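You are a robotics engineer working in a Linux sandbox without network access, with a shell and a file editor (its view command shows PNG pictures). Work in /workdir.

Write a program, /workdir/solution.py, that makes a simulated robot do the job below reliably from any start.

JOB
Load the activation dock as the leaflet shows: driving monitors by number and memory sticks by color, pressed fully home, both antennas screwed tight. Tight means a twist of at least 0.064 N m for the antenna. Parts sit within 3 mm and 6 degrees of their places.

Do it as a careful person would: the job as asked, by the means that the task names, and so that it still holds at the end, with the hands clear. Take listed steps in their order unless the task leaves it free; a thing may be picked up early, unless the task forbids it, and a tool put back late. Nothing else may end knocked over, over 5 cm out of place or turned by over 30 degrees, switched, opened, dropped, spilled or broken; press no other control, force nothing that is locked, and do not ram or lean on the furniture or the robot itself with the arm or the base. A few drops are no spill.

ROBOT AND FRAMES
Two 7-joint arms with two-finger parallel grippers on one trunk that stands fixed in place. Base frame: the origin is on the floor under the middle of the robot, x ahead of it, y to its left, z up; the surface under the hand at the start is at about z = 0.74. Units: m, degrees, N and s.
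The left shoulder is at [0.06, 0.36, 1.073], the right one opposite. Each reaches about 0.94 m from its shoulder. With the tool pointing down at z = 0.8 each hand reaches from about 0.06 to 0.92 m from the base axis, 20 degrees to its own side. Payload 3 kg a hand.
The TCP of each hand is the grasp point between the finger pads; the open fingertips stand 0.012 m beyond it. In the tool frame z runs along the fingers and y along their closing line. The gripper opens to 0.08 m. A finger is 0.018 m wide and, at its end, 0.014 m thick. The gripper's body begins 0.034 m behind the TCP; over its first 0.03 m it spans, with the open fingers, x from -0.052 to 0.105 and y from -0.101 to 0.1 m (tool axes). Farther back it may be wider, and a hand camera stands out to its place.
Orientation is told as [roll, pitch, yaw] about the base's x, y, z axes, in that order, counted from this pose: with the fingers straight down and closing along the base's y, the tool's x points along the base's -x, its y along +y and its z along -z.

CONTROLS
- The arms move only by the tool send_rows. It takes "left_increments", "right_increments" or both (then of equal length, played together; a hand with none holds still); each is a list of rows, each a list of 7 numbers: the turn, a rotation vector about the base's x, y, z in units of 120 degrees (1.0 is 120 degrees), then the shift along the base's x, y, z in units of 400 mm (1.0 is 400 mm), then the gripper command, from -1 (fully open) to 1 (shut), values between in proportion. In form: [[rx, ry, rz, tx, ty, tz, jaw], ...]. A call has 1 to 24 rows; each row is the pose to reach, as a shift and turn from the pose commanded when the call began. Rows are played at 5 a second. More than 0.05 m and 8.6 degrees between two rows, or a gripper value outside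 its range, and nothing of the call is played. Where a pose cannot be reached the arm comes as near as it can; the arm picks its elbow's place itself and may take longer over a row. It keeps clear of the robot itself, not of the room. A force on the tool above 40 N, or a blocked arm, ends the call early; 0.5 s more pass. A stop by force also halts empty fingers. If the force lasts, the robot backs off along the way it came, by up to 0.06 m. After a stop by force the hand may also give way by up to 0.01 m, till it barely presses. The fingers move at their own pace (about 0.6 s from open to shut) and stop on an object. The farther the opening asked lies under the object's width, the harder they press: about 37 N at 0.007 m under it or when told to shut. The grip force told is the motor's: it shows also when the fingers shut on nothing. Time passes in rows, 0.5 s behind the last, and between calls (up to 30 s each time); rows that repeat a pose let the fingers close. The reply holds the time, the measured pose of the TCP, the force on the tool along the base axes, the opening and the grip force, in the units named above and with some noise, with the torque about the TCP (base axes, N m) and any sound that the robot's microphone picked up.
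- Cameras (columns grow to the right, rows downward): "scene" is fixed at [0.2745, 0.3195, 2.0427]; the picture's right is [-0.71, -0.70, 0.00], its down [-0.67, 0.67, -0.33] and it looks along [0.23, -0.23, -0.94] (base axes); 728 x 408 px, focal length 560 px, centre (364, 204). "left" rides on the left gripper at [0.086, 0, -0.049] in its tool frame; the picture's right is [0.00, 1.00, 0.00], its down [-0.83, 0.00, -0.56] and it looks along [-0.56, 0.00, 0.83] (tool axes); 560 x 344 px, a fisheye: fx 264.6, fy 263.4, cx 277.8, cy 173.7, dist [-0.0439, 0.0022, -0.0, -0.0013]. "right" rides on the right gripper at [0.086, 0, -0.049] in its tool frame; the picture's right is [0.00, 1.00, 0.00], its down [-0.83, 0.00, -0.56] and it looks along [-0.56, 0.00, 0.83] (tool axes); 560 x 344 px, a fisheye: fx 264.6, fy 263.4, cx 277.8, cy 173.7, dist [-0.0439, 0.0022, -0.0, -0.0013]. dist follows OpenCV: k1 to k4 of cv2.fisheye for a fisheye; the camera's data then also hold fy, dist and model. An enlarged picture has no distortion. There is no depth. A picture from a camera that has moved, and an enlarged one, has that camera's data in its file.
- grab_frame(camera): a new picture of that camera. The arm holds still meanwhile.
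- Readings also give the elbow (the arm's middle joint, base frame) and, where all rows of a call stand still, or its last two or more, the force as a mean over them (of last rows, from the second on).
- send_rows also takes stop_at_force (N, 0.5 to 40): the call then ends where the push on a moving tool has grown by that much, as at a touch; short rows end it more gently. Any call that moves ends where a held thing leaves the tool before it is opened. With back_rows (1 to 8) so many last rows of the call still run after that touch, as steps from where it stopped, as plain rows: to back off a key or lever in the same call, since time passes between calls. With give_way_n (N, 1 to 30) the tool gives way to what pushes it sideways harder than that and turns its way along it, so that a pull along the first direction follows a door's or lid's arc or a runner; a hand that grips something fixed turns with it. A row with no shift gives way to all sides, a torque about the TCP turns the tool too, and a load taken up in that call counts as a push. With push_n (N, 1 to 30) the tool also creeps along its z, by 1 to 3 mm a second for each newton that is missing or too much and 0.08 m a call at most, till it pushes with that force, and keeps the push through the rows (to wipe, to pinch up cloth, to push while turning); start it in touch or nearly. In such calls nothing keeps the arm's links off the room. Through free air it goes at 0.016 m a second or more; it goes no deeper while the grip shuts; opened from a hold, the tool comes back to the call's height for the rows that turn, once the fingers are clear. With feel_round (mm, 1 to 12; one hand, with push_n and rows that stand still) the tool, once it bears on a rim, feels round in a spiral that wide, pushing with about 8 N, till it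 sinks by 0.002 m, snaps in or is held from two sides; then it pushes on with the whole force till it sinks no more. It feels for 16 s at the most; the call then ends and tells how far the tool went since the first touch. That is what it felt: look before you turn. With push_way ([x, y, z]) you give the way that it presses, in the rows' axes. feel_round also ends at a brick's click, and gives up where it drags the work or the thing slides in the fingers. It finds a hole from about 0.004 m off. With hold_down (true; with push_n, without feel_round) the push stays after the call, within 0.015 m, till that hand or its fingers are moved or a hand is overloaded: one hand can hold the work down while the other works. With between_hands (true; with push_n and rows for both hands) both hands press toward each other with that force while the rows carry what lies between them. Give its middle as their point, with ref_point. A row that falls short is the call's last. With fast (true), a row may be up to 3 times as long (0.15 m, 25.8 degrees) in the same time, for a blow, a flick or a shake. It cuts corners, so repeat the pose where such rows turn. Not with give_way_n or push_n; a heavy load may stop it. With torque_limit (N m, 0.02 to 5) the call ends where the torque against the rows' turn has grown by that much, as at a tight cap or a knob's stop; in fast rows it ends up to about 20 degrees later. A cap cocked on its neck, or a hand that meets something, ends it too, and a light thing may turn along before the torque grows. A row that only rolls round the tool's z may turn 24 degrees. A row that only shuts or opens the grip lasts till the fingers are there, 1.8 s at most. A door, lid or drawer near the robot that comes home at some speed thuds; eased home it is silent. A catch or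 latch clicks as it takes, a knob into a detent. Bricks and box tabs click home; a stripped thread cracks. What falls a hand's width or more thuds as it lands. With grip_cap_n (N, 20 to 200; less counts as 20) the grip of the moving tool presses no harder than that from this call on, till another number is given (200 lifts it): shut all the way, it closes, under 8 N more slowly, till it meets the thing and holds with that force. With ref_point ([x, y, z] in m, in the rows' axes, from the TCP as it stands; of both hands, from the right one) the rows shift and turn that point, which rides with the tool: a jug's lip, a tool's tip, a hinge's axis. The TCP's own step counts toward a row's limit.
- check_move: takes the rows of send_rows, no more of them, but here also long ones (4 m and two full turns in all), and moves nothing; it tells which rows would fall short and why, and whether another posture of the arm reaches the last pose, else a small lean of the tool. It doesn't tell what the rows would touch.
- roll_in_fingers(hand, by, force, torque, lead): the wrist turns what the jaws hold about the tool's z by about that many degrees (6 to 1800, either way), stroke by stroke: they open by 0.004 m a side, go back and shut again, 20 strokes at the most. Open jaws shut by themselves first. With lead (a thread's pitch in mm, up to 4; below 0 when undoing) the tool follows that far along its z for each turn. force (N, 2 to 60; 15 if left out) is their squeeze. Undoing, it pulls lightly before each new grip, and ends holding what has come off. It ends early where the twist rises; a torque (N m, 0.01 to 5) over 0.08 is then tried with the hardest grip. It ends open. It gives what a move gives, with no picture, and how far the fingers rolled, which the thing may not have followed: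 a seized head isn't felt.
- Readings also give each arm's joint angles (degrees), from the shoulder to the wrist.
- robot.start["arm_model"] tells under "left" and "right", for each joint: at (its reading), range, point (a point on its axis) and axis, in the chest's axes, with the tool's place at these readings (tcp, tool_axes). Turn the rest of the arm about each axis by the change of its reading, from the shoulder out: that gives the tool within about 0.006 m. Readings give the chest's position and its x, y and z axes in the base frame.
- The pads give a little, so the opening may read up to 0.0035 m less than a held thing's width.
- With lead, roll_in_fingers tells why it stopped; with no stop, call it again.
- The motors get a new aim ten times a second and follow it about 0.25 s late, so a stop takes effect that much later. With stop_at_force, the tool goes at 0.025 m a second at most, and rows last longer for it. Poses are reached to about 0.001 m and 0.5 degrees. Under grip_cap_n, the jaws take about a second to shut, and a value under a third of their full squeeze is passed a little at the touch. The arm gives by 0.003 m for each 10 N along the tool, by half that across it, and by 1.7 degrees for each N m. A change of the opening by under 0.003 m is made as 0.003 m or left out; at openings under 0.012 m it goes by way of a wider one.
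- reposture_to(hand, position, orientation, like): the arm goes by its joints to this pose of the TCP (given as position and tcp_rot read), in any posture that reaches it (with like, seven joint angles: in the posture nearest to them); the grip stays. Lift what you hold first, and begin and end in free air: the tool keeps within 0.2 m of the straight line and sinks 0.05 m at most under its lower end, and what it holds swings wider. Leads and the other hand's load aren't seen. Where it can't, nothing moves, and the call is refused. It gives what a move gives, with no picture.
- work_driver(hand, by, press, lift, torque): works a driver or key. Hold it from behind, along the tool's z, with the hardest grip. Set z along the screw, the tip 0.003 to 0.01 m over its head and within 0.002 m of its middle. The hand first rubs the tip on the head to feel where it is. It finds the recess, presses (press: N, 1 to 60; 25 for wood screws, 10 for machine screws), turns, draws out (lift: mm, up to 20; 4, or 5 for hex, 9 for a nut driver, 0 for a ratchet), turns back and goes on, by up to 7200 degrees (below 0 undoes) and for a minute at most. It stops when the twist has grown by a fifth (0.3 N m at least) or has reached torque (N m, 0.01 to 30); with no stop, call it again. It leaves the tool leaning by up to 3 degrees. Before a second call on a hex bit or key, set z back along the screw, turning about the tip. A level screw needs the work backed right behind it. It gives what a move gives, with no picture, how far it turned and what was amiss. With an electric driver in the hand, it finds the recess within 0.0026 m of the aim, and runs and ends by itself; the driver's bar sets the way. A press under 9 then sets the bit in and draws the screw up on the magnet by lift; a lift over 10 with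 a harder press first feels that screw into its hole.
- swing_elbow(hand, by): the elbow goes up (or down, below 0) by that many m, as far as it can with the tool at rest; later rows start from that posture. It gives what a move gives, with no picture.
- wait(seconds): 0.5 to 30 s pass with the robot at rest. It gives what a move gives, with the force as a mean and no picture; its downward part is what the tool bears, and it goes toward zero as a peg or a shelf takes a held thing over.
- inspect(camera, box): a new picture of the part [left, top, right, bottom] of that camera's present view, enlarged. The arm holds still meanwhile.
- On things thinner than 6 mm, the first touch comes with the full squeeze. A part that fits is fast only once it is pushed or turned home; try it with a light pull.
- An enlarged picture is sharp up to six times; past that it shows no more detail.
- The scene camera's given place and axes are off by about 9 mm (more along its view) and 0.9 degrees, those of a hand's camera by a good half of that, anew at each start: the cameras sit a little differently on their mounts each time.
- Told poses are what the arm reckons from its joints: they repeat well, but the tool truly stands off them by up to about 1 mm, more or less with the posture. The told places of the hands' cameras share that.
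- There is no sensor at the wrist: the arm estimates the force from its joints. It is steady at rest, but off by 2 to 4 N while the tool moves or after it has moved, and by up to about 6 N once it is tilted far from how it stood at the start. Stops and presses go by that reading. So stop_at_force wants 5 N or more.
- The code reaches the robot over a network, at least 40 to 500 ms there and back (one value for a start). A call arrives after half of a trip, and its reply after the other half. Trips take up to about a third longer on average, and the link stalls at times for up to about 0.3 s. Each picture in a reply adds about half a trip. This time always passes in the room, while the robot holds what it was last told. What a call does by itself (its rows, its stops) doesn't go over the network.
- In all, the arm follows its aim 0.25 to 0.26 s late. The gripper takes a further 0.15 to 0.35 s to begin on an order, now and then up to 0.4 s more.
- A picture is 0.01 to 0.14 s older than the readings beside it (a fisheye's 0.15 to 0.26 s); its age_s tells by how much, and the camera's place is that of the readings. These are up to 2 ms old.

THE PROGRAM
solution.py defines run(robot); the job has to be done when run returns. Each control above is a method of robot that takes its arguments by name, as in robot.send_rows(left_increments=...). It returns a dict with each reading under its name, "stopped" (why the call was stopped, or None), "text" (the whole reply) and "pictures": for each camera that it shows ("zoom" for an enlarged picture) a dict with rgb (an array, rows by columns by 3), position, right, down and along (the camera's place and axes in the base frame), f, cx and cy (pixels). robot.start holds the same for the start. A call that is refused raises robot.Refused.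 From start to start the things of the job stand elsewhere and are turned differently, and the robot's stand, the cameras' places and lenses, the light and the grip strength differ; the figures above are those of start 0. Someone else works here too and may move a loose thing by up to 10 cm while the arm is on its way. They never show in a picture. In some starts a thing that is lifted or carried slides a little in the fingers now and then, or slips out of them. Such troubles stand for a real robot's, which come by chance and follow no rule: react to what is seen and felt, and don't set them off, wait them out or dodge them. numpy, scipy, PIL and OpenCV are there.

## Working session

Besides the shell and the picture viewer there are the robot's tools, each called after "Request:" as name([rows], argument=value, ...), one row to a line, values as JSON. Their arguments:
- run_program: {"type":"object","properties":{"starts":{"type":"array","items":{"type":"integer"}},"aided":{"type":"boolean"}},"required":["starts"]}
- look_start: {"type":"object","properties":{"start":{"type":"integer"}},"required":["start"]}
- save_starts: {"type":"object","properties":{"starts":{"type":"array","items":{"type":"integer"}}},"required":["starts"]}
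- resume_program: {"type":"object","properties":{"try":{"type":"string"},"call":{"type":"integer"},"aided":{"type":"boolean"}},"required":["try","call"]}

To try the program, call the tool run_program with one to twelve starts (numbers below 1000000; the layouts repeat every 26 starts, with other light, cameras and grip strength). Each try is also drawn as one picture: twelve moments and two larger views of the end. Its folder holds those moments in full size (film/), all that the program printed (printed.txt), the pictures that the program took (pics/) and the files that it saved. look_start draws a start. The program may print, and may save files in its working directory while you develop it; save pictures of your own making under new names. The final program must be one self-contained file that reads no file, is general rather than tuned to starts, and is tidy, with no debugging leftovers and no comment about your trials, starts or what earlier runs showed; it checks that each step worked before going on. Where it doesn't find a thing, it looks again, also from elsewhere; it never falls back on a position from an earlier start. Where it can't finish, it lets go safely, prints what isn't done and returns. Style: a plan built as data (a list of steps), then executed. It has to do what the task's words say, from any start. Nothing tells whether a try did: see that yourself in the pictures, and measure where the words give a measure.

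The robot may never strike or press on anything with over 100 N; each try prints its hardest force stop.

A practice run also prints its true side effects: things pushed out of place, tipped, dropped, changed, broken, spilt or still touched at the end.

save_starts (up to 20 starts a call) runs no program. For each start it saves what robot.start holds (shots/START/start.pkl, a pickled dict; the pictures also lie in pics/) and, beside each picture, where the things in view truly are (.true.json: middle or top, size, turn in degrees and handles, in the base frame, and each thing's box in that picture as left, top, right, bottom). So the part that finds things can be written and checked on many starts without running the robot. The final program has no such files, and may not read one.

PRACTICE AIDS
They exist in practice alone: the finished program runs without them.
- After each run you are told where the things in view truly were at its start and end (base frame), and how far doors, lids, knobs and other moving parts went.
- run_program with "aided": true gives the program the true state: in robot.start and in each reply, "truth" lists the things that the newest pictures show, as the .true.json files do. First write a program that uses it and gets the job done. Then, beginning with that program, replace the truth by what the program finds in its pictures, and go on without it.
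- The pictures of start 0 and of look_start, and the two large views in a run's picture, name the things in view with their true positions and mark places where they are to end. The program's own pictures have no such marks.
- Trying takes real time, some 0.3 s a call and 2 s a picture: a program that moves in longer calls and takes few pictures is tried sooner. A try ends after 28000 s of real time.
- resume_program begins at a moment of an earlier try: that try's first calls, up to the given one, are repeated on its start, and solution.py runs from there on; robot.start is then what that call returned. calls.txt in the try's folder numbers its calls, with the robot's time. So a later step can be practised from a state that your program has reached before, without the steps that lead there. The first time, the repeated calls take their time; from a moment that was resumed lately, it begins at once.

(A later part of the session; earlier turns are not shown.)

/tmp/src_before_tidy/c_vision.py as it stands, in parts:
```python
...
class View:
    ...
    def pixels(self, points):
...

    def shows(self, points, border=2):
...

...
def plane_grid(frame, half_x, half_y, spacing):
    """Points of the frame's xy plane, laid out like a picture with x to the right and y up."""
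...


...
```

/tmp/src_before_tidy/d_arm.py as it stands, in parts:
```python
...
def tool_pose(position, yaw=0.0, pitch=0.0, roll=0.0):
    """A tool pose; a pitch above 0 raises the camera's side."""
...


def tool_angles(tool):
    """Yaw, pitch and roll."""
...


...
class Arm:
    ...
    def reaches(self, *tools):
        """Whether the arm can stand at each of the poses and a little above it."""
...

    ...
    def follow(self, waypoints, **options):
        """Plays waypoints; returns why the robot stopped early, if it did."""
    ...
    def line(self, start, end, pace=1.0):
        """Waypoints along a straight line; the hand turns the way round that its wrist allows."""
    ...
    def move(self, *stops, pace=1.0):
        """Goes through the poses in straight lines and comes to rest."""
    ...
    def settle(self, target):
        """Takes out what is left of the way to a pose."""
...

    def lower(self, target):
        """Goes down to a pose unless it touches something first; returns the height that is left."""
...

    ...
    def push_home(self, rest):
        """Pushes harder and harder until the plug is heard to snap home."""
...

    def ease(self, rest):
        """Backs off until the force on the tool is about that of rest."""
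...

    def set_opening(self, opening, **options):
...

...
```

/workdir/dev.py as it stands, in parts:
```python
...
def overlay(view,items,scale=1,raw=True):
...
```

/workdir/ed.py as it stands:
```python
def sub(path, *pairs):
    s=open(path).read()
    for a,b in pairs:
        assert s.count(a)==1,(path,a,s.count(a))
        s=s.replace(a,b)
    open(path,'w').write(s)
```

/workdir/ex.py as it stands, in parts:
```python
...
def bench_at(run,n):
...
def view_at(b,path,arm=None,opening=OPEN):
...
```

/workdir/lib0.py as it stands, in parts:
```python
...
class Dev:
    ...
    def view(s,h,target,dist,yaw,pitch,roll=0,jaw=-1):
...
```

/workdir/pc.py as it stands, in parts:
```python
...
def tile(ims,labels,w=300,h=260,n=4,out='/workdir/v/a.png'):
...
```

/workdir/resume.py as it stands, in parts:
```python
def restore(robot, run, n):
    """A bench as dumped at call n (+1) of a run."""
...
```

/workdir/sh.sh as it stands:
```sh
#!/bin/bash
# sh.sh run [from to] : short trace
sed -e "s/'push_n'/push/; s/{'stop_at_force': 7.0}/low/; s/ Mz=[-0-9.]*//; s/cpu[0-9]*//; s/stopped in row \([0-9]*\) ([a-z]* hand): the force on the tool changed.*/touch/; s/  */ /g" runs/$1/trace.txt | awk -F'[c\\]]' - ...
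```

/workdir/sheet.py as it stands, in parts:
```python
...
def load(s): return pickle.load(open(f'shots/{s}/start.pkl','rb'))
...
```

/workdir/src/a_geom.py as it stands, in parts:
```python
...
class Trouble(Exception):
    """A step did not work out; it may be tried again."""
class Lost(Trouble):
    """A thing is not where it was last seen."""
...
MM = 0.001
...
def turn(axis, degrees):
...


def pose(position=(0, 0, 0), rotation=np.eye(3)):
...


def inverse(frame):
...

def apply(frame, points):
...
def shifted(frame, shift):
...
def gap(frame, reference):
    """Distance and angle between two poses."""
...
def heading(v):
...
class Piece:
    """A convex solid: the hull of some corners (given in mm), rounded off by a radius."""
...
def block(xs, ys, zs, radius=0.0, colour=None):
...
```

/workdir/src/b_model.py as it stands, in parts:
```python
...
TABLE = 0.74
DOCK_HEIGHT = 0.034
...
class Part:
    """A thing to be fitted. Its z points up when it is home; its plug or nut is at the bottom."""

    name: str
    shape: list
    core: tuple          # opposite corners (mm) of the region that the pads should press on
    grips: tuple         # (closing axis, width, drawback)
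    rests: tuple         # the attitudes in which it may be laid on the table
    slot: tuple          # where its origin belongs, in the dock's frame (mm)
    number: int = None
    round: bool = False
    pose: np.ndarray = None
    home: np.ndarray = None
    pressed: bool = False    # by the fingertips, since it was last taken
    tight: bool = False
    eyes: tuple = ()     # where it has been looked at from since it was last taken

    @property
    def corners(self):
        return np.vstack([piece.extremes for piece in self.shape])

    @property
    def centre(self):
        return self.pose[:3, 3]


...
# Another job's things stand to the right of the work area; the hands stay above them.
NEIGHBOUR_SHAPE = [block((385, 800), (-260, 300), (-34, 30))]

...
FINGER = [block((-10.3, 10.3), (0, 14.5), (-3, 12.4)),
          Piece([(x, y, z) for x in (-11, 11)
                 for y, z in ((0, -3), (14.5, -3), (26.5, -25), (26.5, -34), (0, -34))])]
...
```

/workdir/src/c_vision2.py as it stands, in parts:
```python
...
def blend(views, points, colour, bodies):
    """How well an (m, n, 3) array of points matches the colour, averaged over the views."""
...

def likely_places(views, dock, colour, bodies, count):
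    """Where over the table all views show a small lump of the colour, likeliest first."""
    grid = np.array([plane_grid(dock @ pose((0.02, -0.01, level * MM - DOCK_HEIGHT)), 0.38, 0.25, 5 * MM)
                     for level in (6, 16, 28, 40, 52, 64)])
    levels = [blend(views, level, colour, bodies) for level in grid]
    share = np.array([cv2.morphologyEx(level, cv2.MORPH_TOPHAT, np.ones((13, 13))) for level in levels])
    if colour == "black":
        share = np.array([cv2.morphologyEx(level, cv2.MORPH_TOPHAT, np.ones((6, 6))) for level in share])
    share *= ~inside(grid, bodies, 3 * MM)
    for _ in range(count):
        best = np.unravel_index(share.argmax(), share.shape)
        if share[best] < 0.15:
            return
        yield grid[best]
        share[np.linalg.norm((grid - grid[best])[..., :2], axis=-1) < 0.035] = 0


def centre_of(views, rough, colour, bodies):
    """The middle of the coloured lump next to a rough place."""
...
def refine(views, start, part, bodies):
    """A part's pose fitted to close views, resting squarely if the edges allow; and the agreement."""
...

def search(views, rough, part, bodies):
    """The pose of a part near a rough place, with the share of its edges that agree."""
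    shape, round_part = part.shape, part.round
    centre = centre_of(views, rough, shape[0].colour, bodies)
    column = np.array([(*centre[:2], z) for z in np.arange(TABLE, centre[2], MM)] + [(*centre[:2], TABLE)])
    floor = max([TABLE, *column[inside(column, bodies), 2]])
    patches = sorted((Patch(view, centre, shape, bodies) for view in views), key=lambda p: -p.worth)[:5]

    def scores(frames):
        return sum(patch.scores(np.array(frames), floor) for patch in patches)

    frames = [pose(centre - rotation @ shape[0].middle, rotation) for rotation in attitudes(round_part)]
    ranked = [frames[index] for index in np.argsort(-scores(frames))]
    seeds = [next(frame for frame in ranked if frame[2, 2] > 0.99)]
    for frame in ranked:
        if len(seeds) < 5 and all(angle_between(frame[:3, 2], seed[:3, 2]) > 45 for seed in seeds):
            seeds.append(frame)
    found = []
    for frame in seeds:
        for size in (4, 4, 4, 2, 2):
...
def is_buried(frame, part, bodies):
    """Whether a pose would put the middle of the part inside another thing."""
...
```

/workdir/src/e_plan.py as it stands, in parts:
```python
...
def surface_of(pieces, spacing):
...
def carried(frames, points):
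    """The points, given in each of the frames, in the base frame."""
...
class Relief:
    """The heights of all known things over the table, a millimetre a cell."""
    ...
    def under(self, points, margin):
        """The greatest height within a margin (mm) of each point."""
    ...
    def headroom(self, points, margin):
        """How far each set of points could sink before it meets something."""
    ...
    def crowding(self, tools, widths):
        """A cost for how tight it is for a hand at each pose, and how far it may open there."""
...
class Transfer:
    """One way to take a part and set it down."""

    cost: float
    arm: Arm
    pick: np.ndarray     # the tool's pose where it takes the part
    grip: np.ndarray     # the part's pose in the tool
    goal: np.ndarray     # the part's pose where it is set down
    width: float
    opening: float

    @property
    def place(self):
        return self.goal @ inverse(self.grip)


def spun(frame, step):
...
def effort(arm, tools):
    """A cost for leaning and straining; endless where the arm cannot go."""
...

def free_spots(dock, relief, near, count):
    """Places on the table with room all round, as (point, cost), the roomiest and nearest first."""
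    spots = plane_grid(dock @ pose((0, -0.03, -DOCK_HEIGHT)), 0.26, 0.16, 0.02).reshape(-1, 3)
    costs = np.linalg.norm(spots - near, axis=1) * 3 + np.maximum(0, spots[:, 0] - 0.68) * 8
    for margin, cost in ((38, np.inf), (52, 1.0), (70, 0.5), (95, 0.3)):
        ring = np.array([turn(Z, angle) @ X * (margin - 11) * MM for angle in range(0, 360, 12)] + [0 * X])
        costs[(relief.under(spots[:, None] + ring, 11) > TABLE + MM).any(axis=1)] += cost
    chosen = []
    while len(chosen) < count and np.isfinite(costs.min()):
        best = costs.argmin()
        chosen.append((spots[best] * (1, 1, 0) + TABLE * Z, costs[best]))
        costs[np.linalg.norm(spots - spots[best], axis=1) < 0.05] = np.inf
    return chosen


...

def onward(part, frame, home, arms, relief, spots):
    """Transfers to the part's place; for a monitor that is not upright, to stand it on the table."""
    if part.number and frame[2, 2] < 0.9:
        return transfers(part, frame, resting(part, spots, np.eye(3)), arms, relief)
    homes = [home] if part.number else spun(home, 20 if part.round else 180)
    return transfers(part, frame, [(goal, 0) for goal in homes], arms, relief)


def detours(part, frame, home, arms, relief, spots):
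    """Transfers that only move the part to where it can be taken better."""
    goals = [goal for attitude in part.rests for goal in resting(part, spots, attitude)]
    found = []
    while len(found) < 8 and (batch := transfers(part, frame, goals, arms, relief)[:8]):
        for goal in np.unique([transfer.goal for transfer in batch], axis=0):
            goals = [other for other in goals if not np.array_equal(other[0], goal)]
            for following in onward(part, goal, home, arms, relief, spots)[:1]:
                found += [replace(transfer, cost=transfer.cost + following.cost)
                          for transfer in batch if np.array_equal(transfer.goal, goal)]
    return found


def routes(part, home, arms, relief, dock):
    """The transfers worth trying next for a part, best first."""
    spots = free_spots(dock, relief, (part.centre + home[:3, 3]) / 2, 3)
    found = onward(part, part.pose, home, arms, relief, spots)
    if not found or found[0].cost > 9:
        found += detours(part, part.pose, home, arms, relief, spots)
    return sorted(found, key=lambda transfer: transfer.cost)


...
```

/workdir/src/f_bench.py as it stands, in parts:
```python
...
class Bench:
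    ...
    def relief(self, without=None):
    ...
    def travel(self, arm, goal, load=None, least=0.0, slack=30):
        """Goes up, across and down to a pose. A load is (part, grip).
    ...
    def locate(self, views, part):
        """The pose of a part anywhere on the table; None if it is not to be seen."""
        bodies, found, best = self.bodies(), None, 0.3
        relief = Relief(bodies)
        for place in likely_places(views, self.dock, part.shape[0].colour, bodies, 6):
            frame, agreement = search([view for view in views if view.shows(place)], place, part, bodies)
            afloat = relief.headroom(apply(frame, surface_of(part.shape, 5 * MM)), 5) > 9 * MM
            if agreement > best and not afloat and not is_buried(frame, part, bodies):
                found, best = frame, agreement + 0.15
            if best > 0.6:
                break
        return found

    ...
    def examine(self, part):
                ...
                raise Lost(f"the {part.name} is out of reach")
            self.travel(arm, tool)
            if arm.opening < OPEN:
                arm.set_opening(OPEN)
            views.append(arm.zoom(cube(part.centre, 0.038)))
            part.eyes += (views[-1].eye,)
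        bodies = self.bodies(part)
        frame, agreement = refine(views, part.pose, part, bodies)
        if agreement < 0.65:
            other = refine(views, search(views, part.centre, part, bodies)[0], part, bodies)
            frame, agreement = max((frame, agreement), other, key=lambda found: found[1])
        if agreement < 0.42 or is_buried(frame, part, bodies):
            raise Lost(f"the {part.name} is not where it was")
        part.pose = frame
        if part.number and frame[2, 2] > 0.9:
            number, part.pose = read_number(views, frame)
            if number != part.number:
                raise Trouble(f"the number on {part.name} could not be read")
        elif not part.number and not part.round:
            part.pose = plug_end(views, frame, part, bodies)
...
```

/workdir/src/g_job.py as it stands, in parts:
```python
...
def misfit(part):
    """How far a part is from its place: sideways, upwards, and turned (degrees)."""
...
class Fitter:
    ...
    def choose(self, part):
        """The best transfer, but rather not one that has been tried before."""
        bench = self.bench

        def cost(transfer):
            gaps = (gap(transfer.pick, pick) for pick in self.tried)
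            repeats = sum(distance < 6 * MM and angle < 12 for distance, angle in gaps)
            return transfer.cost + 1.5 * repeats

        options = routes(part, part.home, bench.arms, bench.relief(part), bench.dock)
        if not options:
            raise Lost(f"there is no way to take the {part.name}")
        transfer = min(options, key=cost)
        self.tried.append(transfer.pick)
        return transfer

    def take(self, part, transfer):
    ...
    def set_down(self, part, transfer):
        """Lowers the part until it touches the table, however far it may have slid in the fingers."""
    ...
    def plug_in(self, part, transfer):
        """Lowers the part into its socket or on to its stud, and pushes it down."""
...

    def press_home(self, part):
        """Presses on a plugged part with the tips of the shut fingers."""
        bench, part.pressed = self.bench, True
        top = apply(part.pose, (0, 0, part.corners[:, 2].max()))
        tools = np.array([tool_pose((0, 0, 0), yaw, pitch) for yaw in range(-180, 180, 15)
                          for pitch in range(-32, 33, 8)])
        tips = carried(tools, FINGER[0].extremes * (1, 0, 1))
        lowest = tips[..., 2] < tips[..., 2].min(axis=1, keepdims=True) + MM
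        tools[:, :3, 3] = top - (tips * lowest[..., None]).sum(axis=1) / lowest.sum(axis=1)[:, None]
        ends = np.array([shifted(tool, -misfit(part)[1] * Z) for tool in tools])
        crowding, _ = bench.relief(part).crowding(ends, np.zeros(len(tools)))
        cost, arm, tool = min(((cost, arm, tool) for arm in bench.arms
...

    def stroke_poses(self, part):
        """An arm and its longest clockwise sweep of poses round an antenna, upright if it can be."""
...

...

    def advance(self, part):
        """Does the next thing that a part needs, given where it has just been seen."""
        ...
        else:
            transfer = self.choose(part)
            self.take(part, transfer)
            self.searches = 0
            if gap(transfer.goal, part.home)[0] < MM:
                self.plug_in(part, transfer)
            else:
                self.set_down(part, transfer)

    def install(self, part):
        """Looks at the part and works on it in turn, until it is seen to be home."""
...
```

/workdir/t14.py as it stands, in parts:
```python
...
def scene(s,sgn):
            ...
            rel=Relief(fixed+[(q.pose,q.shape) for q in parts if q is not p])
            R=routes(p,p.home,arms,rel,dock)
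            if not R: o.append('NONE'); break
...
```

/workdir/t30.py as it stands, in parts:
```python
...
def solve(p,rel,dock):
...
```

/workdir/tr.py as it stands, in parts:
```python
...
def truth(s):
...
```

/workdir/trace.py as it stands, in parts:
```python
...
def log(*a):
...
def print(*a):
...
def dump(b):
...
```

View /workdir/v/a.png

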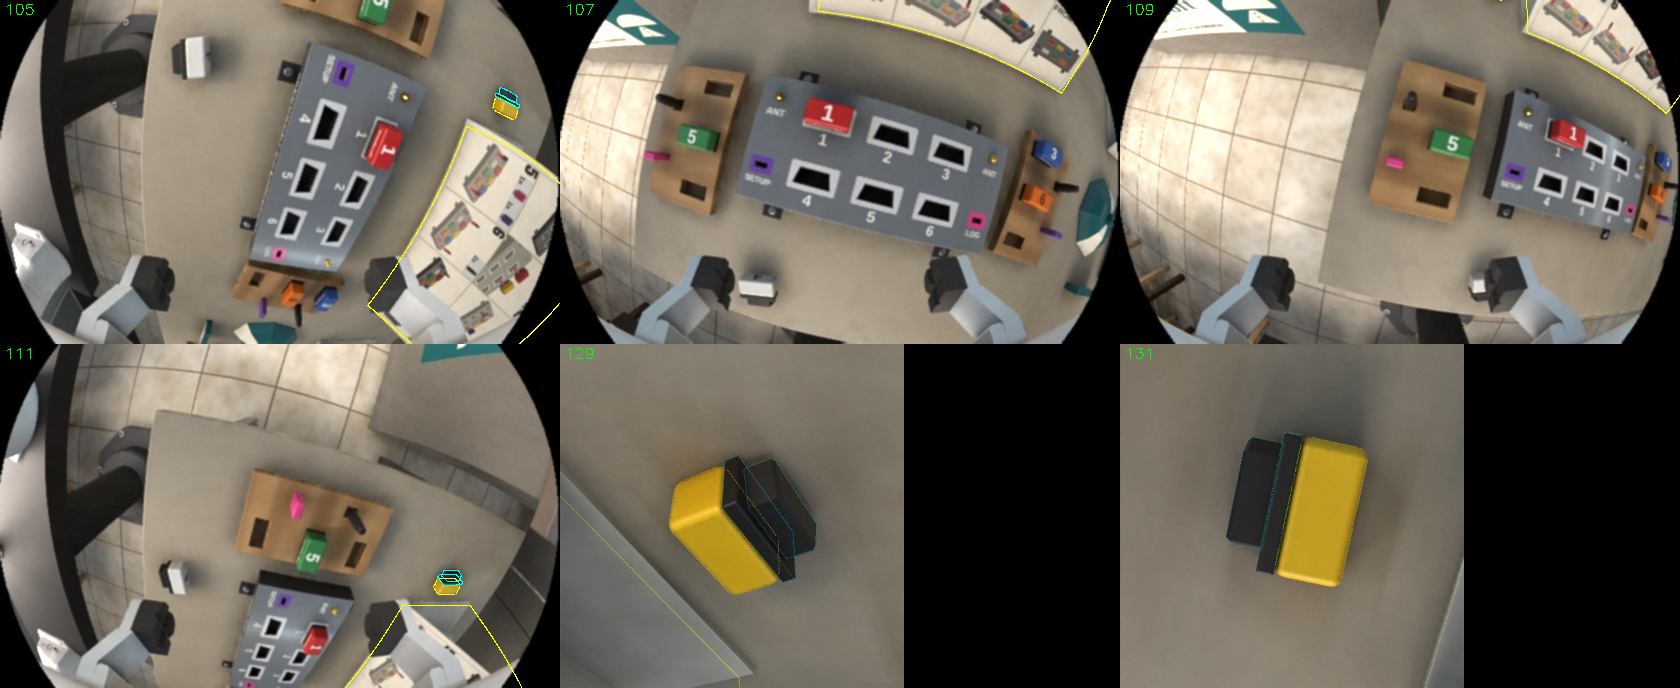

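```bash
cd /workdir && python - <<'E'
from tr import truth
import json
DK=json.load(open('docks.json'))
for s in (0,5,14):
    print(s,DK[str(s)])
    for t in truth(s):
        if t['name'] not in('driving monitor','memory stick','antenna','plug-in holder'): print('  ',t['name'],t.get('centre'),t.get('size'),t.get('yaw'))
E
cat > t38.py <<'E'
# monitors moved by up to 10 cm, or upside down: can the planner get them home?
from t30 import *
seed=int(sys.argv[1]); mode=sys.argv[2]; rng=np.random.default_rng(seed); n=bad=0
for s in range(26):
    dock,fixed,parts=scene(s,1 if seed%2 else -1)
    for i,p in enumerate(parts[:6]):
        if p.centre[2]>0.765 and mode=='m' or mode=='u' and i!=(s+seed)%6: continue
        p0=p.pose; others=[(q.home if j<i else q.pose,q.shape) for j,q in enumerate(parts) if q is not p]; rel=Relief(fixed+others)
        for k in range(3000):
            if mode=='m':
                f=shifted(p0,turn(Z,rng.uniform(0,360))@X*rng.uniform(0.05,0.1))
            else:
                u=rng.random(); f=pose(p0[:3,3]*u+(1-u)*p.home[:3,3]+rng.normal(0,0.03,3),turn(Z,rng.uniform(0,360))@turn(X,180)); f[2,3]=rel.under(f[:3,3],0)+0.02
                if f[2,3]>0.7945: continue
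            if rel.headroom(apply(f,surface_of(p.shape,3*MM)),3)>-1*MM and f[0,3]>dock[0,3]-0.23 and f[1,3]<dock[1,3]+0.31: break
        p.pose=f; t0=time.time(); o=solve(p,rel,dock); n+=1; fail=o[-1]=='NONE' or len(o)==4; bad+=fail
        if fail or len(sys.argv)>3: print(s,p.name,(f[:3,3]*1000).round().astype(int),(apply(inverse(dock),f[:3,3])*1000).round().astype(int),'up',f[2,:3].round(),'>'.join(o),'%.0fs'%(time.time()-t0),flush=True)
        if fail: pickle.dump((dock,fixed,others,p,f),open(f'/tmp/no_{mode}{seed}_{s}_{i}.pkl','wb'))
        p.pose=p0
print(bad,'of',n)
E
export OMP_NUM_THREADS=1; (timeout 560 python t38.py 1 m > /tmp/m1.txt &  timeout 560 python t38.py 1 u v > /tmp/u1.txt; wait); cat /tmp/m1.txt /tmp/u1.txt; ls /tmp/no_*
```

```text
0 [0.6859999999999997, 0.08599999999999963, 1]
   display sign [0.56, -0.395, 0.76] [0.11, 0.014, 0.04] -96.0
   umbrella canopy [0.71, -0.38, 0.768] [0.164, 0.164, 0.057] -90.0
   foot ring [0.52, -0.535, 0.745] [0.03, 0.03, 0.01] -90.0
   display base [0.67, -0.595, 0.759] [0.2, 0.17, 0.039] -90.0
5 [0.6219999999999997, 0.09599999999999964, 0]
   display sign [0.51, -0.395, 0.76] [0.11, 0.014, 0.04] -96.0
   umbrella canopy [0.66, -0.38, 0.768] [0.164, 0.164, 0.057] -90.0
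   foot ring [0.47, -0.535, 0.745] [0.03, 0.03, 0.01] -90.0
14 [0.6699999999999997, -0.04000000000000048, 0]
   display sign [0.56, -0.545, 0.76] [0.11, 0.014, 0.04] -96.0
   umbrella canopy [0.71, -0.53, 0.768] [0.164, 0.164, 0.057] -90.0
   foot ring [0.52, -0.685, 0.745] [0.03, 0.03, 0.01] -90.0
3 monitor 3 [ 954 -108  752] [156 186 -22] up [0. 1. 0.] NONE 1s
8 monitor 4 [881  51 752] [ 35 195 -22] up [0. 1. 0.] NONE 1s
10 monitor 4 [918 158 752] [-166  180  -22] up [0. 1. 0.] NONE 1s
14 monitor 4 [ 829 -360  752] [320 159 -22] up [0. 1. 0.] NONE 1s
19 monitor 3 [862  56 752] [-100  136  -22] up [0. 1. 0.] NONE 1s
5 of 93
0 monitor 2 [730  15 794] [71 44 20] up [ 0.  0. -1.] l7.6w24(52,-38)>r2.9w24(-36,54)>l0.3w24(0,0) 9s
1 monitor 3 [ 770 -300  760] [240  58 -14] up [ 0.  0. -1.] NONE 1s
2 monitor 4 [645 -40 794] [ 92 -33  20] up [ 0.  0. -1.] r6.0w24(-40,50)>r2.8w24(-36,54)>l0.3w24(0,0) 9s
3 monitor 5 [757 259 780] [-211  -11    6] up [ 0.  0. -1.] l7.7w24(-28,62)>r2.7w24(-36,54)>l0.1w24(0,0) 8s
4 monitor 6 [639 173 794] [-135    7   20] up [ 0.  0. -1.] l6.5w24(-36,54)>l2.9w24(-36,54)>r0.1w24(0,0) 14s
5 monitor 1 [509 -51 760] [ 147 -113  -14] up [ 0.  0. -1.] l8.6w24(-28,62)>l2.9w24(-36,54)>l1.0w24(8,8) 8s
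6 monitor 2 [585  75 794] [-25 -49  20] up [ 0.  0. -1.] r7.1w24(-32,58)>r2.9w24(-36,54)>r0.3w24(0,0) 9s
7 monitor 3 [ 835 -116  760] [140 119 -14] up [ 0.  0. -1.] r11.0w24(-28,62)>l3.8w24(52,-38)>r0.6w24(-8,-8) 8s
8 monitor 4 [633 174 794] [-88 -53  20] up [ 0.  0. -1.] r6.1w24(56,-34)>l2.9w24(-36,54)>l0.4w24(0,0) 12s
9 monitor 5 [718  88 794] [ 6 -8 20] up [ 0.  0. -1.] l10.1w46(56,-34)>r4.0w46(-32,58)>l0.2w24(0,0) 13s
10 monitor 6 [735 129 794] [-137   -3   20] up [ 0.  0. -1.] l6.3w24(56,-34)>r2.8w24(-36,54)>r0.6w24(8,8) 8s
11 monitor 1 [558 144 760] [-100 -126  -14] up [ 0.  0. -1.] l8.4w24(-28,62)>l3.0w24(-36,54)>l0.9w24(8,8) 8s
12 monitor 2 [665 235 760] [-105 -123  -14] up [ 0.  0. -1.] l8.1w24(52,-38)>r2.8w24(-36,54)>l2.6w46(16,16) 7s
13 monitor 3 [617 -40 794] [ 36 -23  20] up [ 0.  0. -1.] r7.2w24(-32,58)>r3.0w24(-36,54)>r0.4w24(0,0) 9s
14 monitor 4 [660 -42 794] [  2 -10  20] up [ 0.  0. -1.] r8.3w24(-28,62)>r2.9w24(-36,54)>r0.6w46(0,0) 9s
15 monitor 5 [599  -8 794] [ 50 -25  20] up [ 0.  0. -1.] r7.3w24(-32,58)>r2.9w24(-36,54)>r0.3w24(0,0) 10s
16 monitor 6 [ 651 -173  760] [177 -79 -14] up [ 0.  0. -1.] l15.7w24(-40,50)>l2.8w24(-36,54)>r0.1w24(0,0) 12s
17 monitor 1 [639 177 794] [-135  -47   20] up [ 0.  0. -1.] l6.4w24(-36,54)>l3.0w24(-36,54)>l0.8w24(8,8) 8s
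18 monitor 2 [489 -70 760] [ 116 -143  -14] up [ 0.  0. -1.] l7.5w24(52,-38)>r3.0w24(-36,54)>r1.1w24(8,8) 10s
19 monitor 3 [853 115 760] [-159  127  -14] up [ 0.  0. -1.] NONE 1s
20 monitor 4 [682 -56 794] [ 46 -42  20] up [ 0.  0. -1.] l5.6w24(56,-34)>r2.8w24(-36,54)>l0.6w46(0,0) 11s
21 monitor 5 [670 -47 794] [ 55 -18  20] up [ 0.  0. -1.] l7.3w24(-36,54)>l2.8w24(-36,54)>l1.0w24(8,8) 8s
22 monitor 6 [820 -23 760] [-33  96 -14] up [ 0.  0. -1.] NONE 1s
23 monitor 1 [628  34 760] [   6 -144  -14] up [ 0.  0. -1.] NONE 1s
24 monitor 2 [709   7 794] [ 89 -25  20] up [ 0.  0. -1.] r6.5w24(-40,50)>l2.9w24(-36,54)>l0.5w24(-8,-8) 8s
25 monitor 3 [595 -64 794] [ 92 -39  20] up [ 0.  0. -1.] l6.8w24(56,-34)>r3.0w24(-36,54)>l0.2w24(0,0) 6s
4 of 26
/tmp/no_3_15_2.pkl
/tmp/no_3_18_5.pkl
/tmp/no_3_20_2.pkl
/tmp/no_3_22_5.pkl
/tmp/no_3_8_3.pkl
/tmp/no_4_13_2.pkl
/tmp/no_4_22_4.pkl
/tmp/no_4_22_5.pkl
/tmp/no_4_24_2.pkl
/tmp/no_4_4_2.pkl
/tmp/no_m1_10_3.pkl
/tmp/no_m1_14_3.pkl
/tmp/no_m1_19_2.pkl
/tmp/no_m1_3_2.pkl
/tmp/no_m1_8_3.pkl
/tmp/no_u1_19_2.pkl
/tmp/no_u1_1_2.pkl
/tmp/no_u1_22_5.pkl
/tmp/no_u1_23_0.pkl
```

```bash
cd /workdir && python - <<'E'
from ed import sub
sub('src/e_plan.py',
('''    width: float
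    opening: float
''','''    width: float = 0.0   # 0 where the part is only dragged, under the tips of the shut fingers
    opening: float = 0.0
'''),
('''def free_spots(dock, relief, near, count):
    """Places on the table with room all round, as (point, cost), the roomiest and nearest first."""
    spots = plane_grid(dock @ pose((0, -0.03, -DOCK_HEIGHT)), 0.26, 0.16, 0.02).reshape(-1, 3)
    costs = np.linalg.norm(spots - near, axis=1) * 3 + np.maximum(0, spots[:, 0] - 0.68) * 8
    for margin, cost in ((38, np.inf), (52, 1.0), (70, 0.5), (95, 0.3)):
        ring = np.array([turn(Z, angle) @ X * (margin - 11) * MM for angle in range(0, 360, 12)] + [0 * X])
        costs[(relief.under(spots[:, None] + ring, 11) > TABLE + MM).any(axis=1)] += cost
''','''def clutter(spots, relief, radius):
    """The share of a ring round each spot (radius in mm) on which something rises above the spot."""
    ring = np.array([turn(Z, angle) @ X * (radius - 11) * MM for angle in range(0, 360, 12)] + [0 * X])
    return (relief.under(spots[:, None] + ring, 11) > spots[:, 2:] + MM).mean(axis=1)


def remoteness(spots):
    return np.maximum(0, spots[:, 0] - 0.68) * 8


def free_spots(dock, relief, near, count):
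    """Places on the table with room all round, as (point, cost), the roomiest and nearest first."""
    spots = plane_grid(dock @ pose((0, -0.03, -DOCK_HEIGHT)), 0.26, 0.16, 0.02).reshape(-1, 3)
    costs = np.linalg.norm(spots - near, axis=1) * 3 + remoteness(spots)
    for radius, cost in ((38, np.inf), (52, 1.0), (70, 0.5), (95, 0.3)):
        costs[clutter(spots, relief, radius) > 0] += cost
'''),
('''def routes(part, home, arms, relief, dock):
    """The transfers worth trying next for a part, best first."""
    spots = free_spots(dock, relief, (part.centre + home[:3, 3]) / 2, 3)
    found = onward(part, part.pose, home, arms, relief, spots)
    if not found or found[0].cost > 9:
        found += detours(part, part.pose, home, arms, relief, spots)
    return sorted(found, key=lambda transfer: transfer.cost)
''','''def carries(part, frame, arms, relief, spots):
    """The transfers that bring a part from a pose nearer home, directly or by a detour."""
    found = onward(part, frame, arms, relief, spots)
    if not found or found[0].cost > 9:
        found += detours(part, frame, arms, relief, spots)
    return found


def touches(part):
    """Tool poses in which the tips of the shut fingers rest on the top of a part."""
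    surface = apply(part.pose, surface_of(part.shape, 2 * MM))
    top = surface[surface[:, 2] > surface[:, 2].max() - 1.5 * MM]
    angles = itertools.product(range(-180, 180, 15), range(-48, 49, 8), (0, -15, 15, -30, 30))
    tools = np.array([tool_pose((0, 0, 0), *turns) for turns in angles])
    tips = carried(tools, np.vstack([FINGER[0].extremes * (1, side, 1) for side in (-1, 1)]))
    lowest = tips[..., 2] < tips[..., 2].min(axis=1, keepdims=True) + MM
    tools[:, :3, 3] = top.mean(axis=0) - (tips * lowest[..., None]).sum(axis=1) / lowest.sum(axis=1)[:, None]
    return tools


def best_touch(tools, shifts, arms, relief):
    """The cost, arm and tool pose that suit best for moving the shut fingers through the shifts."""
    costs = np.tile(np.abs(tools[:, 2, 1]) * 2, (len(arms), 1))
    for shift in shifts:
        able = np.flatnonzero(np.isfinite(costs).any(axis=0))
        moved = pose(shift) @ tools[able]
        tightness, _ = relief.crowding(moved, np.zeros(len(able)))
        costs[:, able] += [(effort(arm, moved) + tightness) / len(shifts) for arm in arms]
    for number, index in zip(*np.unravel_index(np.argsort(costs, axis=None)[:20], costs.shape)):
        ends = [shifted(tools[index], shift) for shift in (shifts[0], shifts[-1])]
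        if np.isfinite(costs[number, index]) and arms[number].reaches(*ends):
            return costs[number, index], arms[number], tools[index]
    return np.inf, None, None


def drags(part, arms, relief, spots):
    """Transfers that draw a part out of a place where it cannot be gripped."""
    surface, tools = apply(part.pose, surface_of(part.shape, 3 * MM)), touches(part)
    base = np.r_[part.centre[:2], surface[:, 2].min()]
    jam = min(0, relief.headroom(surface, -2))
    options = []
    for way in (turn(Z, heading(part.pose[:2, np.abs(part.pose[2, :3]).argmin()]) + angle) @ X
                for angle in range(0, 360, 10)):
        shifts = np.arange(0, 0.121, 0.01)[:, None] * way
        free = np.cumprod(relief.headroom(surface + shifts[:, None], -2) > jam - 2 * MM).sum()
        ends = base + shifts[:free]
        costs = (remoteness(ends) + np.arange(free) / 15 + np.linalg.norm(ends - spots[0][0], axis=1) * 2
                 + sum(2 * clutter(ends, relief, radius) for radius in (30, 45, 65, 95)))
        if free > 3:
            count = 3 + costs[2:-1].argmin()
            options.append((costs[count - 1], shifts[:count]))
    found = []
    for cost, shifts in sorted(options, key=lambda option: option[0]):
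        strain, arm, tool = best_touch(tools, shifts[::2], arms, relief)
        if arm and len(found) < 5:
            goal = shifted(part.pose, shifts[-1])
            following = min([t.cost for t in carries(part, goal, arms, relief, spots)], default=30)
            found.append(Transfer(cost + strain + following, arm, tool, inverse(tool) @ part.pose, goal))
    return found


def routes(part, arms, relief, dock):
    """The transfers worth trying next for a part, best first."""
    spots = free_spots(dock, relief, (part.centre + part.home[:3, 3]) / 2, 3)
    found = carries(part, part.pose, arms, relief, spots) or drags(part, arms, relief, spots)
    return sorted(found, key=lambda transfer: transfer.cost)
'''),
('def onward(part, frame, home, arms, relief, spots):','def onward(part, frame, arms, relief, spots):'),
('homes = [home] if part.number else spun(home, 20 if part.round else 180)','homes = [part.home] if part.number else spun(part.home, 20 if part.round else 180)'),
('def detours(part, frame, home, arms, relief, spots):','def detours(part, frame, arms, relief, spots):'),
('onward(part, goal, home, arms, relief, spots)[:1]','onward(part, goal, arms, relief, spots)[:1]'),
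)
sub('src/g_job.py',('routes(part, part.home, bench.arms','routes(part, bench.arms'))
sub('t30.py',('routes(p,p.home,arms','routes(p,arms'))
sub('t14.py',('routes(p,p.home,arms','routes(p,arms'))
E
cat t33.py; cat > t39.py <<'E'
from ex import *
b=bench_at('026_start93',130); p=b.parts[1]; t0=time.time()
for t in routes(p,b.arms,b.relief(p),b.dock): print(t.cost,t.arm.side,tool_angles(t.pick),t.pick[:3,3]*1000,(t.goal[:3,3]-p.centre)*1000,t.width)
print(time.time()-t0)
E
python t39.py
```

```text
from t30 import *
for f in sys.argv[1:]:
    dock,fixed,others,p,fr=pickle.load(open(f,'rb')); q=monitor(1,'red') if p.number else antenna('left') if p.round else stick('pink'); q.home=p.home; q.pose=fr; t0=time.time()
    print(f,p.name,(apply(inverse(dock),fr[:3,3])*1000).round(),'axis',heading(dock[:3,:3].T@fr[:3,2]).round(),'>'.join(solve(q,Relief(fixed+others),dock)),'%.0fs'%(time.time()-t0))
10.118841971095634 left [-45. -24.   0.] [883.91 233.27 779.77] [-84.53  53.43   0.  ] 0.0
10.260477518968573 left [-45. -24.   0.] [883.91 233.27 779.77] [-83.27  34.15   0.  ] 0.0
10.723872191399893 left [-45. -24.   0.] [883.91 233.27 779.77] [-78.16  17.04   0.  ] 0.0
10.757573332047304 left [-45. -24.   0.] [883.91 233.27 779.77] [-79.94   3.21   0.  ] 0.0
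13.165890836081836 left [-30. -32.   0.] [882.7  235.27 780.23] [-36.98  33.65   0.  ] 0.0
61.21096467971802
```

```bash
cd /workdir && python - <<'E'
from ed import sub
sub('src/e_plan.py',
('''    for cost, shifts in sorted(options, key=lambda option: option[0]):
        strain, arm, tool = best_touch(tools, shifts[::2], arms, relief)
        if arm and len(found) < 5:
            goal = shifted(part.pose, shifts[-1])
            following = min([t.cost for t in carries(part, goal, arms, relief, spots)], default=30)
            found.append(Transfer(cost + strain + following, arm, tool, inverse(tool) @ part.pose, goal))
    return found
''','''    for cost, shifts in sorted(options, key=lambda option: option[0]):
        strain, arm, tool = best_touch(tools, shifts[::2], arms, relief)
        if arm:
            goal = shifted(part.pose, shifts[-1])
            following = min([t.cost for t in carries(part, goal, arms, relief, spots)], default=30)
            found.append(Transfer(cost + strain + following, arm, tool, inverse(tool) @ part.pose, goal))
            if following < 30 or len(found) > 4:
                break
    return found
'''))
s=open('src/g_job.py').read()
a=s.index('    def press_home(self, part):'); b=s.index('    def stroke_poses')
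s=s[:a]+'''    def touch(self, arm, tool):
        """Sets the tips of the shut fingers down at a pose; returns the force from before the touch."""
        arm.set_opening(0)
        self.bench.travel(arm, shifted(tool, 0.02 * Z))
        arm.settle(shifted(tool, 0.02 * Z))
        rest, arm.snapped = arm.force, False
        if arm.lower(shifted(tool, -3 * MM * Z)) > 7 * MM:
            raise Lost(f"the {arm.side} hand met something on its way down")
        return rest

    def drag(self, part, transfer):
        """Draws a part along under the fingertips."""
        arm = transfer.arm
        rest = self.touch(arm, transfer.pick)
        start = arm.tool
        arm.follow(arm.line(start, shifted(start, transfer.goal[:3, 3] - part.centre), pace=0.12),
                   push_n=9, push_way=[0, 0, -1])
        arm.ease(rest)
        arm.move(shifted(arm.tool, 0.03 * Z), pace=0.4)
        part.pose, part.eyes = transfer.goal, ()

    def press_home(self, part):
        """Presses on a part that is plugged but not yet down."""
        bench, part.pressed = self.bench, True
        _, arm, tool = best_touch(touches(part), [-misfit(part)[1] * Z], bench.arms, bench.relief(part))
        if arm is None:
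            raise Trouble(f"there is no way to press on the {part.name}")
        rest = self.touch(arm, tool)
        arm.push_home(rest)
        arm.ease(rest)
        arm.move(shifted(arm.tool, 0.03 * Z))
        part.pose = part.home

'''+s[b:]
open('src/g_job.py','w').write(s)
sub('src/g_job.py',('''            transfer = self.choose(part)
            self.take(part, transfer)
            self.searches = 0
            if gap(transfer.goal, part.home)[0] < MM:
                self.plug_in(part, transfer)
            else:
                self.set_down(part, transfer)
''','''            self.transport(part, self.choose(part))
'''),
('''    def advance(self, part):''','''    def transport(self, part, transfer):
        if transfer.width == 0:
            self.drag(part, transfer)
            return
        self.take(part, transfer)
        self.searches = 0
        if gap(transfer.goal, part.home)[0] < MM:
            self.plug_in(part, transfer)
        else:
            self.set_down(part, transfer)

    def advance(self, part):'''))
E
cat > body.py <<'E'

def run(robot):
    b, f = restore(robot, "026_start93", 130)
    p = b.parts[1]
    try: f.install(p)
    except Exception: log(traceback.format_exc()); raise
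    log("END", p in b.done)
E
./mk.sh trace.py resume.py body.py; python t39.py
```

```text
10.260477518968573 left [-45. -24.   0.] [883.91 233.27 779.77] [-83.27  34.15   0.  ] 0.0
9.327006101608276
```

Request:
resume_program(try="026_start93", call=131, aided=true)

```text
start 93: the program ran to its end; ended at 458 s after 85 calls; force stops 0; side effects: none; picture: runs/027_start93/film.png
truly, at the start (base frame, m): driving monitor middle [0.437, -0.078, 0.752], turned -167.0 degrees; driving monitor middle [0.796, 0.239, 0.752], turned 8.0 degrees; driving monitor middle [0.714, -0.184, 0.768], turned -97.0 degrees; driving monitor middle [0.439, 0.15, 0.752], turned 105.0 degrees; driving monitor middle [0.61, 0.26, 0.768], turned -90.0 degrees; driving monitor middle [0.649, -0.177, 0.768], turned -97.0 degrees; memory stick middle [0.608, -0.228, 0.773], turned -97.0 degrees; memory stick middle [0.575, 0.315, 0.773], turned -90.0 degrees; antenna middle [0.678, -0.235, 0.778], turned -97.0 degrees; antenna middle [0.645, 0.315, 0.778], turned -90.0 degrees; display sign middle [0.51, -0.445, 0.76], turned -96.0 degrees; umbrella canopy middle [0.66, -0.43, 0.768], turned -90.0 degrees; plug-in holder middle [0.61, 0.282, 0.75], turned -90.0 degrees; plug-in holder middle [0.647, -0.199, 0.75], turned -97.0 degrees; foot ring middle [0.47, -0.585, 0.745], turned -90.0 degrees; display base middle [0.62, -0.645, 0.759], turned -90.0 degrees
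truly, at the end (base frame, m): driving monitor middle [0.666, 0.115, 0.782], turned -90.0 degrees; driving monitor middle [0.666, 0.045, 0.782], turned -90.0 degrees; driving monitor middle [0.714, -0.184, 0.768], turned -97.0 degrees; driving monitor middle [0.439, 0.15, 0.752], turned 105.0 degrees; driving monitor middle [0.61, 0.26, 0.768], turned -90.0 degrees; driving monitor middle [0.649, -0.177, 0.768], turned -97.0 degrees; memory stick middle [0.608, -0.228, 0.773], turned -97.0 degrees; memory stick middle [0.575, 0.315, 0.773], turned -90.0 degrees; antenna middle [0.678, -0.235, 0.778], turned -97.0 degrees; antenna middle [0.645, 0.315, 0.778], turned -90.0 degrees; plug-in holder middle [0.61, 0.282, 0.75], turned -90.0 degrees; plug-in holder middle [0.647, -0.199, 0.75], turned -97.0 degrees; leaflet middle [0.923, -0.028, 0.873], turned -86.0 degrees
```

```bash
cd /workdir && W=230 ./sh.sh 027_start93 | head -30
```

```text
[289 c136] examine monitor 2 l a=0.94 [880. 241.8 752.1] err=[ 0. -0.2 0.1] tilt=90.0/90 misfit=[291. -29.9 124.6] 
[289 c136] choose l c=10.1 w=0/0 pick=[-45. -24.] place=[-45. -24.] goal=[796.7 275.9 752.1] at=[ 2.6 27.5 8.9] 
[310 c141] l low p=[883.7 233.7 778.7] ang=[-44.9 -23.8 0.1] F=[-1.3 -0.5 4. ] w=0.0 
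[314 c142] l {push: 9} p=[802.9 267.5 778.6] ang=[-44.9 -24. 0.2] F=[ 1.8 -1.7 8.4] w=0.0 
[315 c143] ease rest=[ 0.1 -0.5 -0.4] p=[801.6 268.1 778.7] ang=[-44.9 -23.8 0.1] F=[0.1 0.2 3.4] w=0.0 
[326 c149] examine monitor 2 l a=0.92 [797.5 276.1 752.4] err=[ 0.5 -0.9 0.4] tilt=90.0/90 misfit=[266.2 -29.6 124.6] 
[326 c149] choose l c=6.6 w=46/60 pick=[-82.2 0. ] place=[-90. -0.] goal=[443.1 -95.5 752. ] at=[-0. 3. 5.5] 
[345 c156] l low p=[798. 270.8 755.4] ang=[-82.1 0. -0.2] F=[-0.2 -0.9 -0.5] w=60.1 
[355 c160] l low p=[ 443.5 -101.3 755. ] ang=[-90.1 0.1 0.2] F=[-0.3 -2.2 3.3] w=45.9 
[368 c167] examine monitor 2 l a=0.94 [443.1 -96.1 752.2] err=[ 0.1 -0.1 0.2] tilt=90.0/90 misfit=[263.7 -29.8 119.9] 
[368 c167] choose r c=4.1 w=46/60 pick=[ 89.8 -32. ] place=[120. 58.] goal=[463.1 4.5 760. ] at=[-0. 5.7 14.5] 
[375 c169] hop l p=[ 419.9 500.7 1019.9] ang=[-0.1 0.1 -0.1] F=[-0.2 -0.9 -1.4] w=79.9 dq [ 1. 0. -1. -0. -0. 0. 0.]
[385 c174] r low p=[ 443.2 -109.4 758.2] ang=[ 89.8 -32. 0.4] F=[-0.3 1. 1.5] w=60.1 
[395 c178] r low p=[460.7 8.9 773.3] ang=[120.5 57.7 0.6] F=[ 2.3 -4.7 -3. ] w=45.9 
[402 c182] hop r p=[456.8 42.3 899.7] ang=[100. 28. -0.2] F=[ 0.9 -2.8 -3.2] w=61.1 dq [-1. 0. 1. 0. -0. 0. 0.]
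[411 c187] hop r p=[465.7 6.1 900.4] ang=[-160. -12. 0.] F=[ 2.2 0. -1.4] w=79.9 dq [-2. -0. 2. 0. -1. -0. 1.]
[412 c189] examine monitor 2 r a=0.73 [463. 3.7 760. ] err=[ 0. -1.3 -0. ] tilt=0.0/0 misfit=[207.1 -22. 120.2] 
[412 c189] choose r c=0.4 w=24/38 pick=[-149.8 0. ] place=[90. 0.] goal=[666.1 44.5 782. ] at=[-0. -0. 8.5] 
[420 c193] r low p=[463.6 4.1 768.4] ang=[-149.8 0.2 0.1] F=[ 1. 0.1 -0.7] w=37.6 
[428 c197] grip a=1 d=[-0.3 0.1 -0.2] [ 0. 0. -0.] w=24.1 err=[ 0.2 -0.3 -0.3] tilt=0.3/1 nominal err=[ 0.3 -0.6 -0.5] tilt=0.3/1
[428 c198] look_at_dock [ 0.2 -0.1 -0.1] 
[435 c203] r low p=[666.5 43.9 797. ] ang=[89.7 -0.1 -0. ] F=[ 1.9 2.2 -6. ] w=24.1 touch
[438 c204] r {push: 15} p=[666.6 44.2 794.5] ang=[89.9 -0.1 0.1] F=[-7.5 -4.6 13.9] w=24.1 
[440 c205] r {push: 22} p=[666.5 44.2 794.3] ang=[89.9 -0.3 -0.3] F=[-6. -5.1 22.3] w=24.1 
[443 c206] r {push: 30} p=[666.5 44.4 790.2] ang=[89.9 -0.3 -0.4] F=[-4.5 -3.9 30.2] w=24.1 ['heard: snap']
[446 c209] ease rest=[ 1.2 -0.5 -0.4] p=[666.4 44.4 790.1] ang=[89.9 -0.4 -0.4] F=[2.4 1.5 2.8] w=24.1 
[458 c216] examine monitor 2 r a=0.91 [666.3 44.8 781.8] err=[ 0.3 -0.2 -0.2] tilt=0.0/0 misfit=[ 0.3 -0.2 0.3] 
[458 c216] END True
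```

```bash
cd /workdir && python - <<'E'
from ed import sub
sub('src/b_model.py',
('''NEIGHBOUR_SHAPE = [block((385, 800), (-260, 300), (-34, 30))]''',
 '''NEIGHBOUR_SHAPE = [Piece([(x, y, z) for y in (-260, 300)
                          for x, z in ((400, -34), (430, 30), (800, 30), (800, -34))])]'''),
('''    @property
    def centre(self):''','''    @property
    def landmarks(self):
        """The pieces by whose colour it can be spotted; upside down, a monitor shows only its plug."""
        return self.shape[::2]

    @property
    def centre(self):'''))
sub('src/c_vision2.py',
('''def search(views, rough, part, bodies):
    """The pose of a part near a rough place, with the share of its edges that agree."""
    shape, round_part = part.shape, part.round
    centre = centre_of(views, rough, shape[0].colour, bodies)''',
'''def search(views, rough, part, landmark, bodies):
    """The pose of a part whose landmark is near a rough place, and the share of edges that agree."""
    shape, round_part = part.shape, part.round
    centre = centre_of(views, rough, landmark.colour, bodies)'''),
('rotation @ shape[0].middle, rotation)','rotation @ landmark.middle, rotation)'),
('''    grid = np.array([plane_grid(dock @ pose((0.02, -0.01, level * MM - DOCK_HEIGHT)), 0.38, 0.25, 5 * MM)''',
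 '''    grid = np.array([plane_grid(dock @ pose((0.04, 0, level * MM - DOCK_HEIGHT)), 0.39, 0.26, 5 * MM)'''),
('''def likely_places(views, dock, colour, bodies, count):
    """Where over the table all views show a small lump of the colour, likeliest first."""''',
'''def likely_places(views, dock, piece, bodies, count):
    """Where over the table all views show a lump that could be the piece, likeliest first."""'''),
('''    levels = [blend(views, level, colour, bodies) for level in grid]
    share = np.array([cv2.morphologyEx(level, cv2.MORPH_TOPHAT, np.ones((13, 13))) for level in levels])
    if colour == "black":
        share = np.array([cv2.morphologyEx(level, cv2.MORPH_TOPHAT, np.ones((6, 6))) for level in share])
''','''    thinnest = np.ptp(piece.extremes, axis=0)[:2].min()
    too_wide = np.ones((6, 6) if thinnest < 15 * MM and piece.colour == "black" else (13, 13))
    share = np.array([cv2.morphologyEx(blend(views, level, piece.colour, bodies), cv2.MORPH_TOPHAT, too_wide)
                      for level in grid])
'''))
sub('src/f_bench.py',
('''        for place in likely_places(views, self.dock, part.shape[0].colour, bodies, 6):
            frame, agreement = search([view for view in views if view.shows(place)], place, part, bodies)
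''','''        for landmark, place in ((landmark, place) for landmark in part.landmarks
                                for place in likely_places(views, self.dock, landmark, bodies, 6)):
            showing = [view for view in views if view.shows(place)]
            frame, agreement = search(showing, place, part, landmark, bodies)
'''),
('''        if agreement < 0.65:
            other = refine(views, search(views, part.centre, part, bodies)[0], part, bodies)
            frame, agreement = max((frame, agreement), other, key=lambda found: found[1])
''','''        for landmark in part.landmarks:
            if agreement < 0.65:
                other = refine(views, search(views, part.centre, part, landmark, bodies)[0], part, bodies)
                frame, agreement = max((frame, agreement), other, key=lambda found: found[1])
'''))
E
cat > t37.py <<'E'
from ex import *
import dev
run='026_start89'; I=index(run); b=bench_at(run,280)
ks=[k for k in sorted(I) if 290<=k<=320]
V=[view_at(b,I[k],b.arms[i//6]) for i,k in enumerate(ks)]
p=b.parts[3]; p.pose=None
_s=search
def s2(v,pl,part,lm,bo):
    f,a=_s(v,pl,part,lm,bo); print(lm.colour,pl*1000,f[:3,3]*1000,f[2,:3],a); return f,a
dev.search=s2
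t0=time.time(); f=b.locate(V,p); print(f,time.time()-t0)
if f is not None:
    ims=[]
    for v in V:
        c=v.pixels(f[:3,3])*4; im=overlay(v,[(f,p.shape)],4); x,y=int(c[0]),int(c[1]); ims.append(im[max(0,y-130):y+130,max(0,x-150):x+150])
    tile([i for i in ims if i.size],[str(k) for k in ks])
E
python t37.py
```

```text
white [ 662.58 -384.28  792.  ] [ 665.67 -398.79  762.07] [-0.14 -0.52  0.84] 0.15098260937643748
white [627.58 115.72 780.  ] [644.03 118.56 767.83] [ 0. -0.  1.] 0.10616093335880174
white [707.58 -79.28 780.  ] [715.55 -85.6  756.91] [ 1.  0. -0.] 0.19410768974366843
white [707.58 175.72 780.  ] [706.22 189.18 770.08] [1. 0. 0.] 0.055420939093377385
white [632.58 165.72 780.  ] [637.72 185.63 759.48] [ 1. -0.  0.] 0.08729771215139943
white [627.58  45.72 780.  ] [642.54  45.94 769.44] [0. 0. 1.] 0.0
black [572.58 130.72 756.  ] [565.36 131.75 759.72] [ 0.01  0.   -1.  ] 0.5057503685434168
[[-0.85  0.52 -0.01  0.57]
 [ 0.52  0.85  0.01  0.13]
 [ 0.01  0.   -1.    0.76]
 [ 0.    0.    0.    1.  ]] 25.074081659317017
```

```bash
cd /workdir && python - <<'E'
from ed import sub
sub('src/f_bench.py',
('''        for landmark in part.landmarks:
            if agreement < 0.65:
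                other = refine(views, search(views, part.centre, part, landmark, bodies)[0], part, bodies)
                frame, agreement = max((frame, agreement), other, key=lambda found: found[1])
''','''        if agreement < 0.65:
            other = refine(views, search(views, part.centre, part, part.shape[0], bodies)[0], part, bodies)
            frame, agreement = max((frame, agreement), other, key=lambda found: found[1])
'''),
('''            if agreement > best and not afloat and not is_buried(frame, part, bodies):
''','''            mistaken = landmark is not part.shape[0] and frame[2, 2] > -0.5
            if agreement > best and not (afloat or mistaken or is_buried(frame, part, bodies)):
'''))
E
cat > body.py <<'E'

def run(robot):
    b, f = restore(robot, "026_start89", 280); b.active = b.arms[1]; STATE["n"] = 321
    p = b.parts[3]
    try: f.install(p)
    except Exception: log(traceback.format_exc()); raise
    log("END", p in b.done)
E
./mk.sh trace.py resume.py body.py; sed -n 318,324p runs/026_start89/calls.txt
```

```text
318 585.9 s grab_frame
319 590.2 s send_rows
320 590.3 s grab_frame
321 613.4 s send_rows
322 613.5 s inspect
323 619.0 s send_rows
324 620.0 s send_rows
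```

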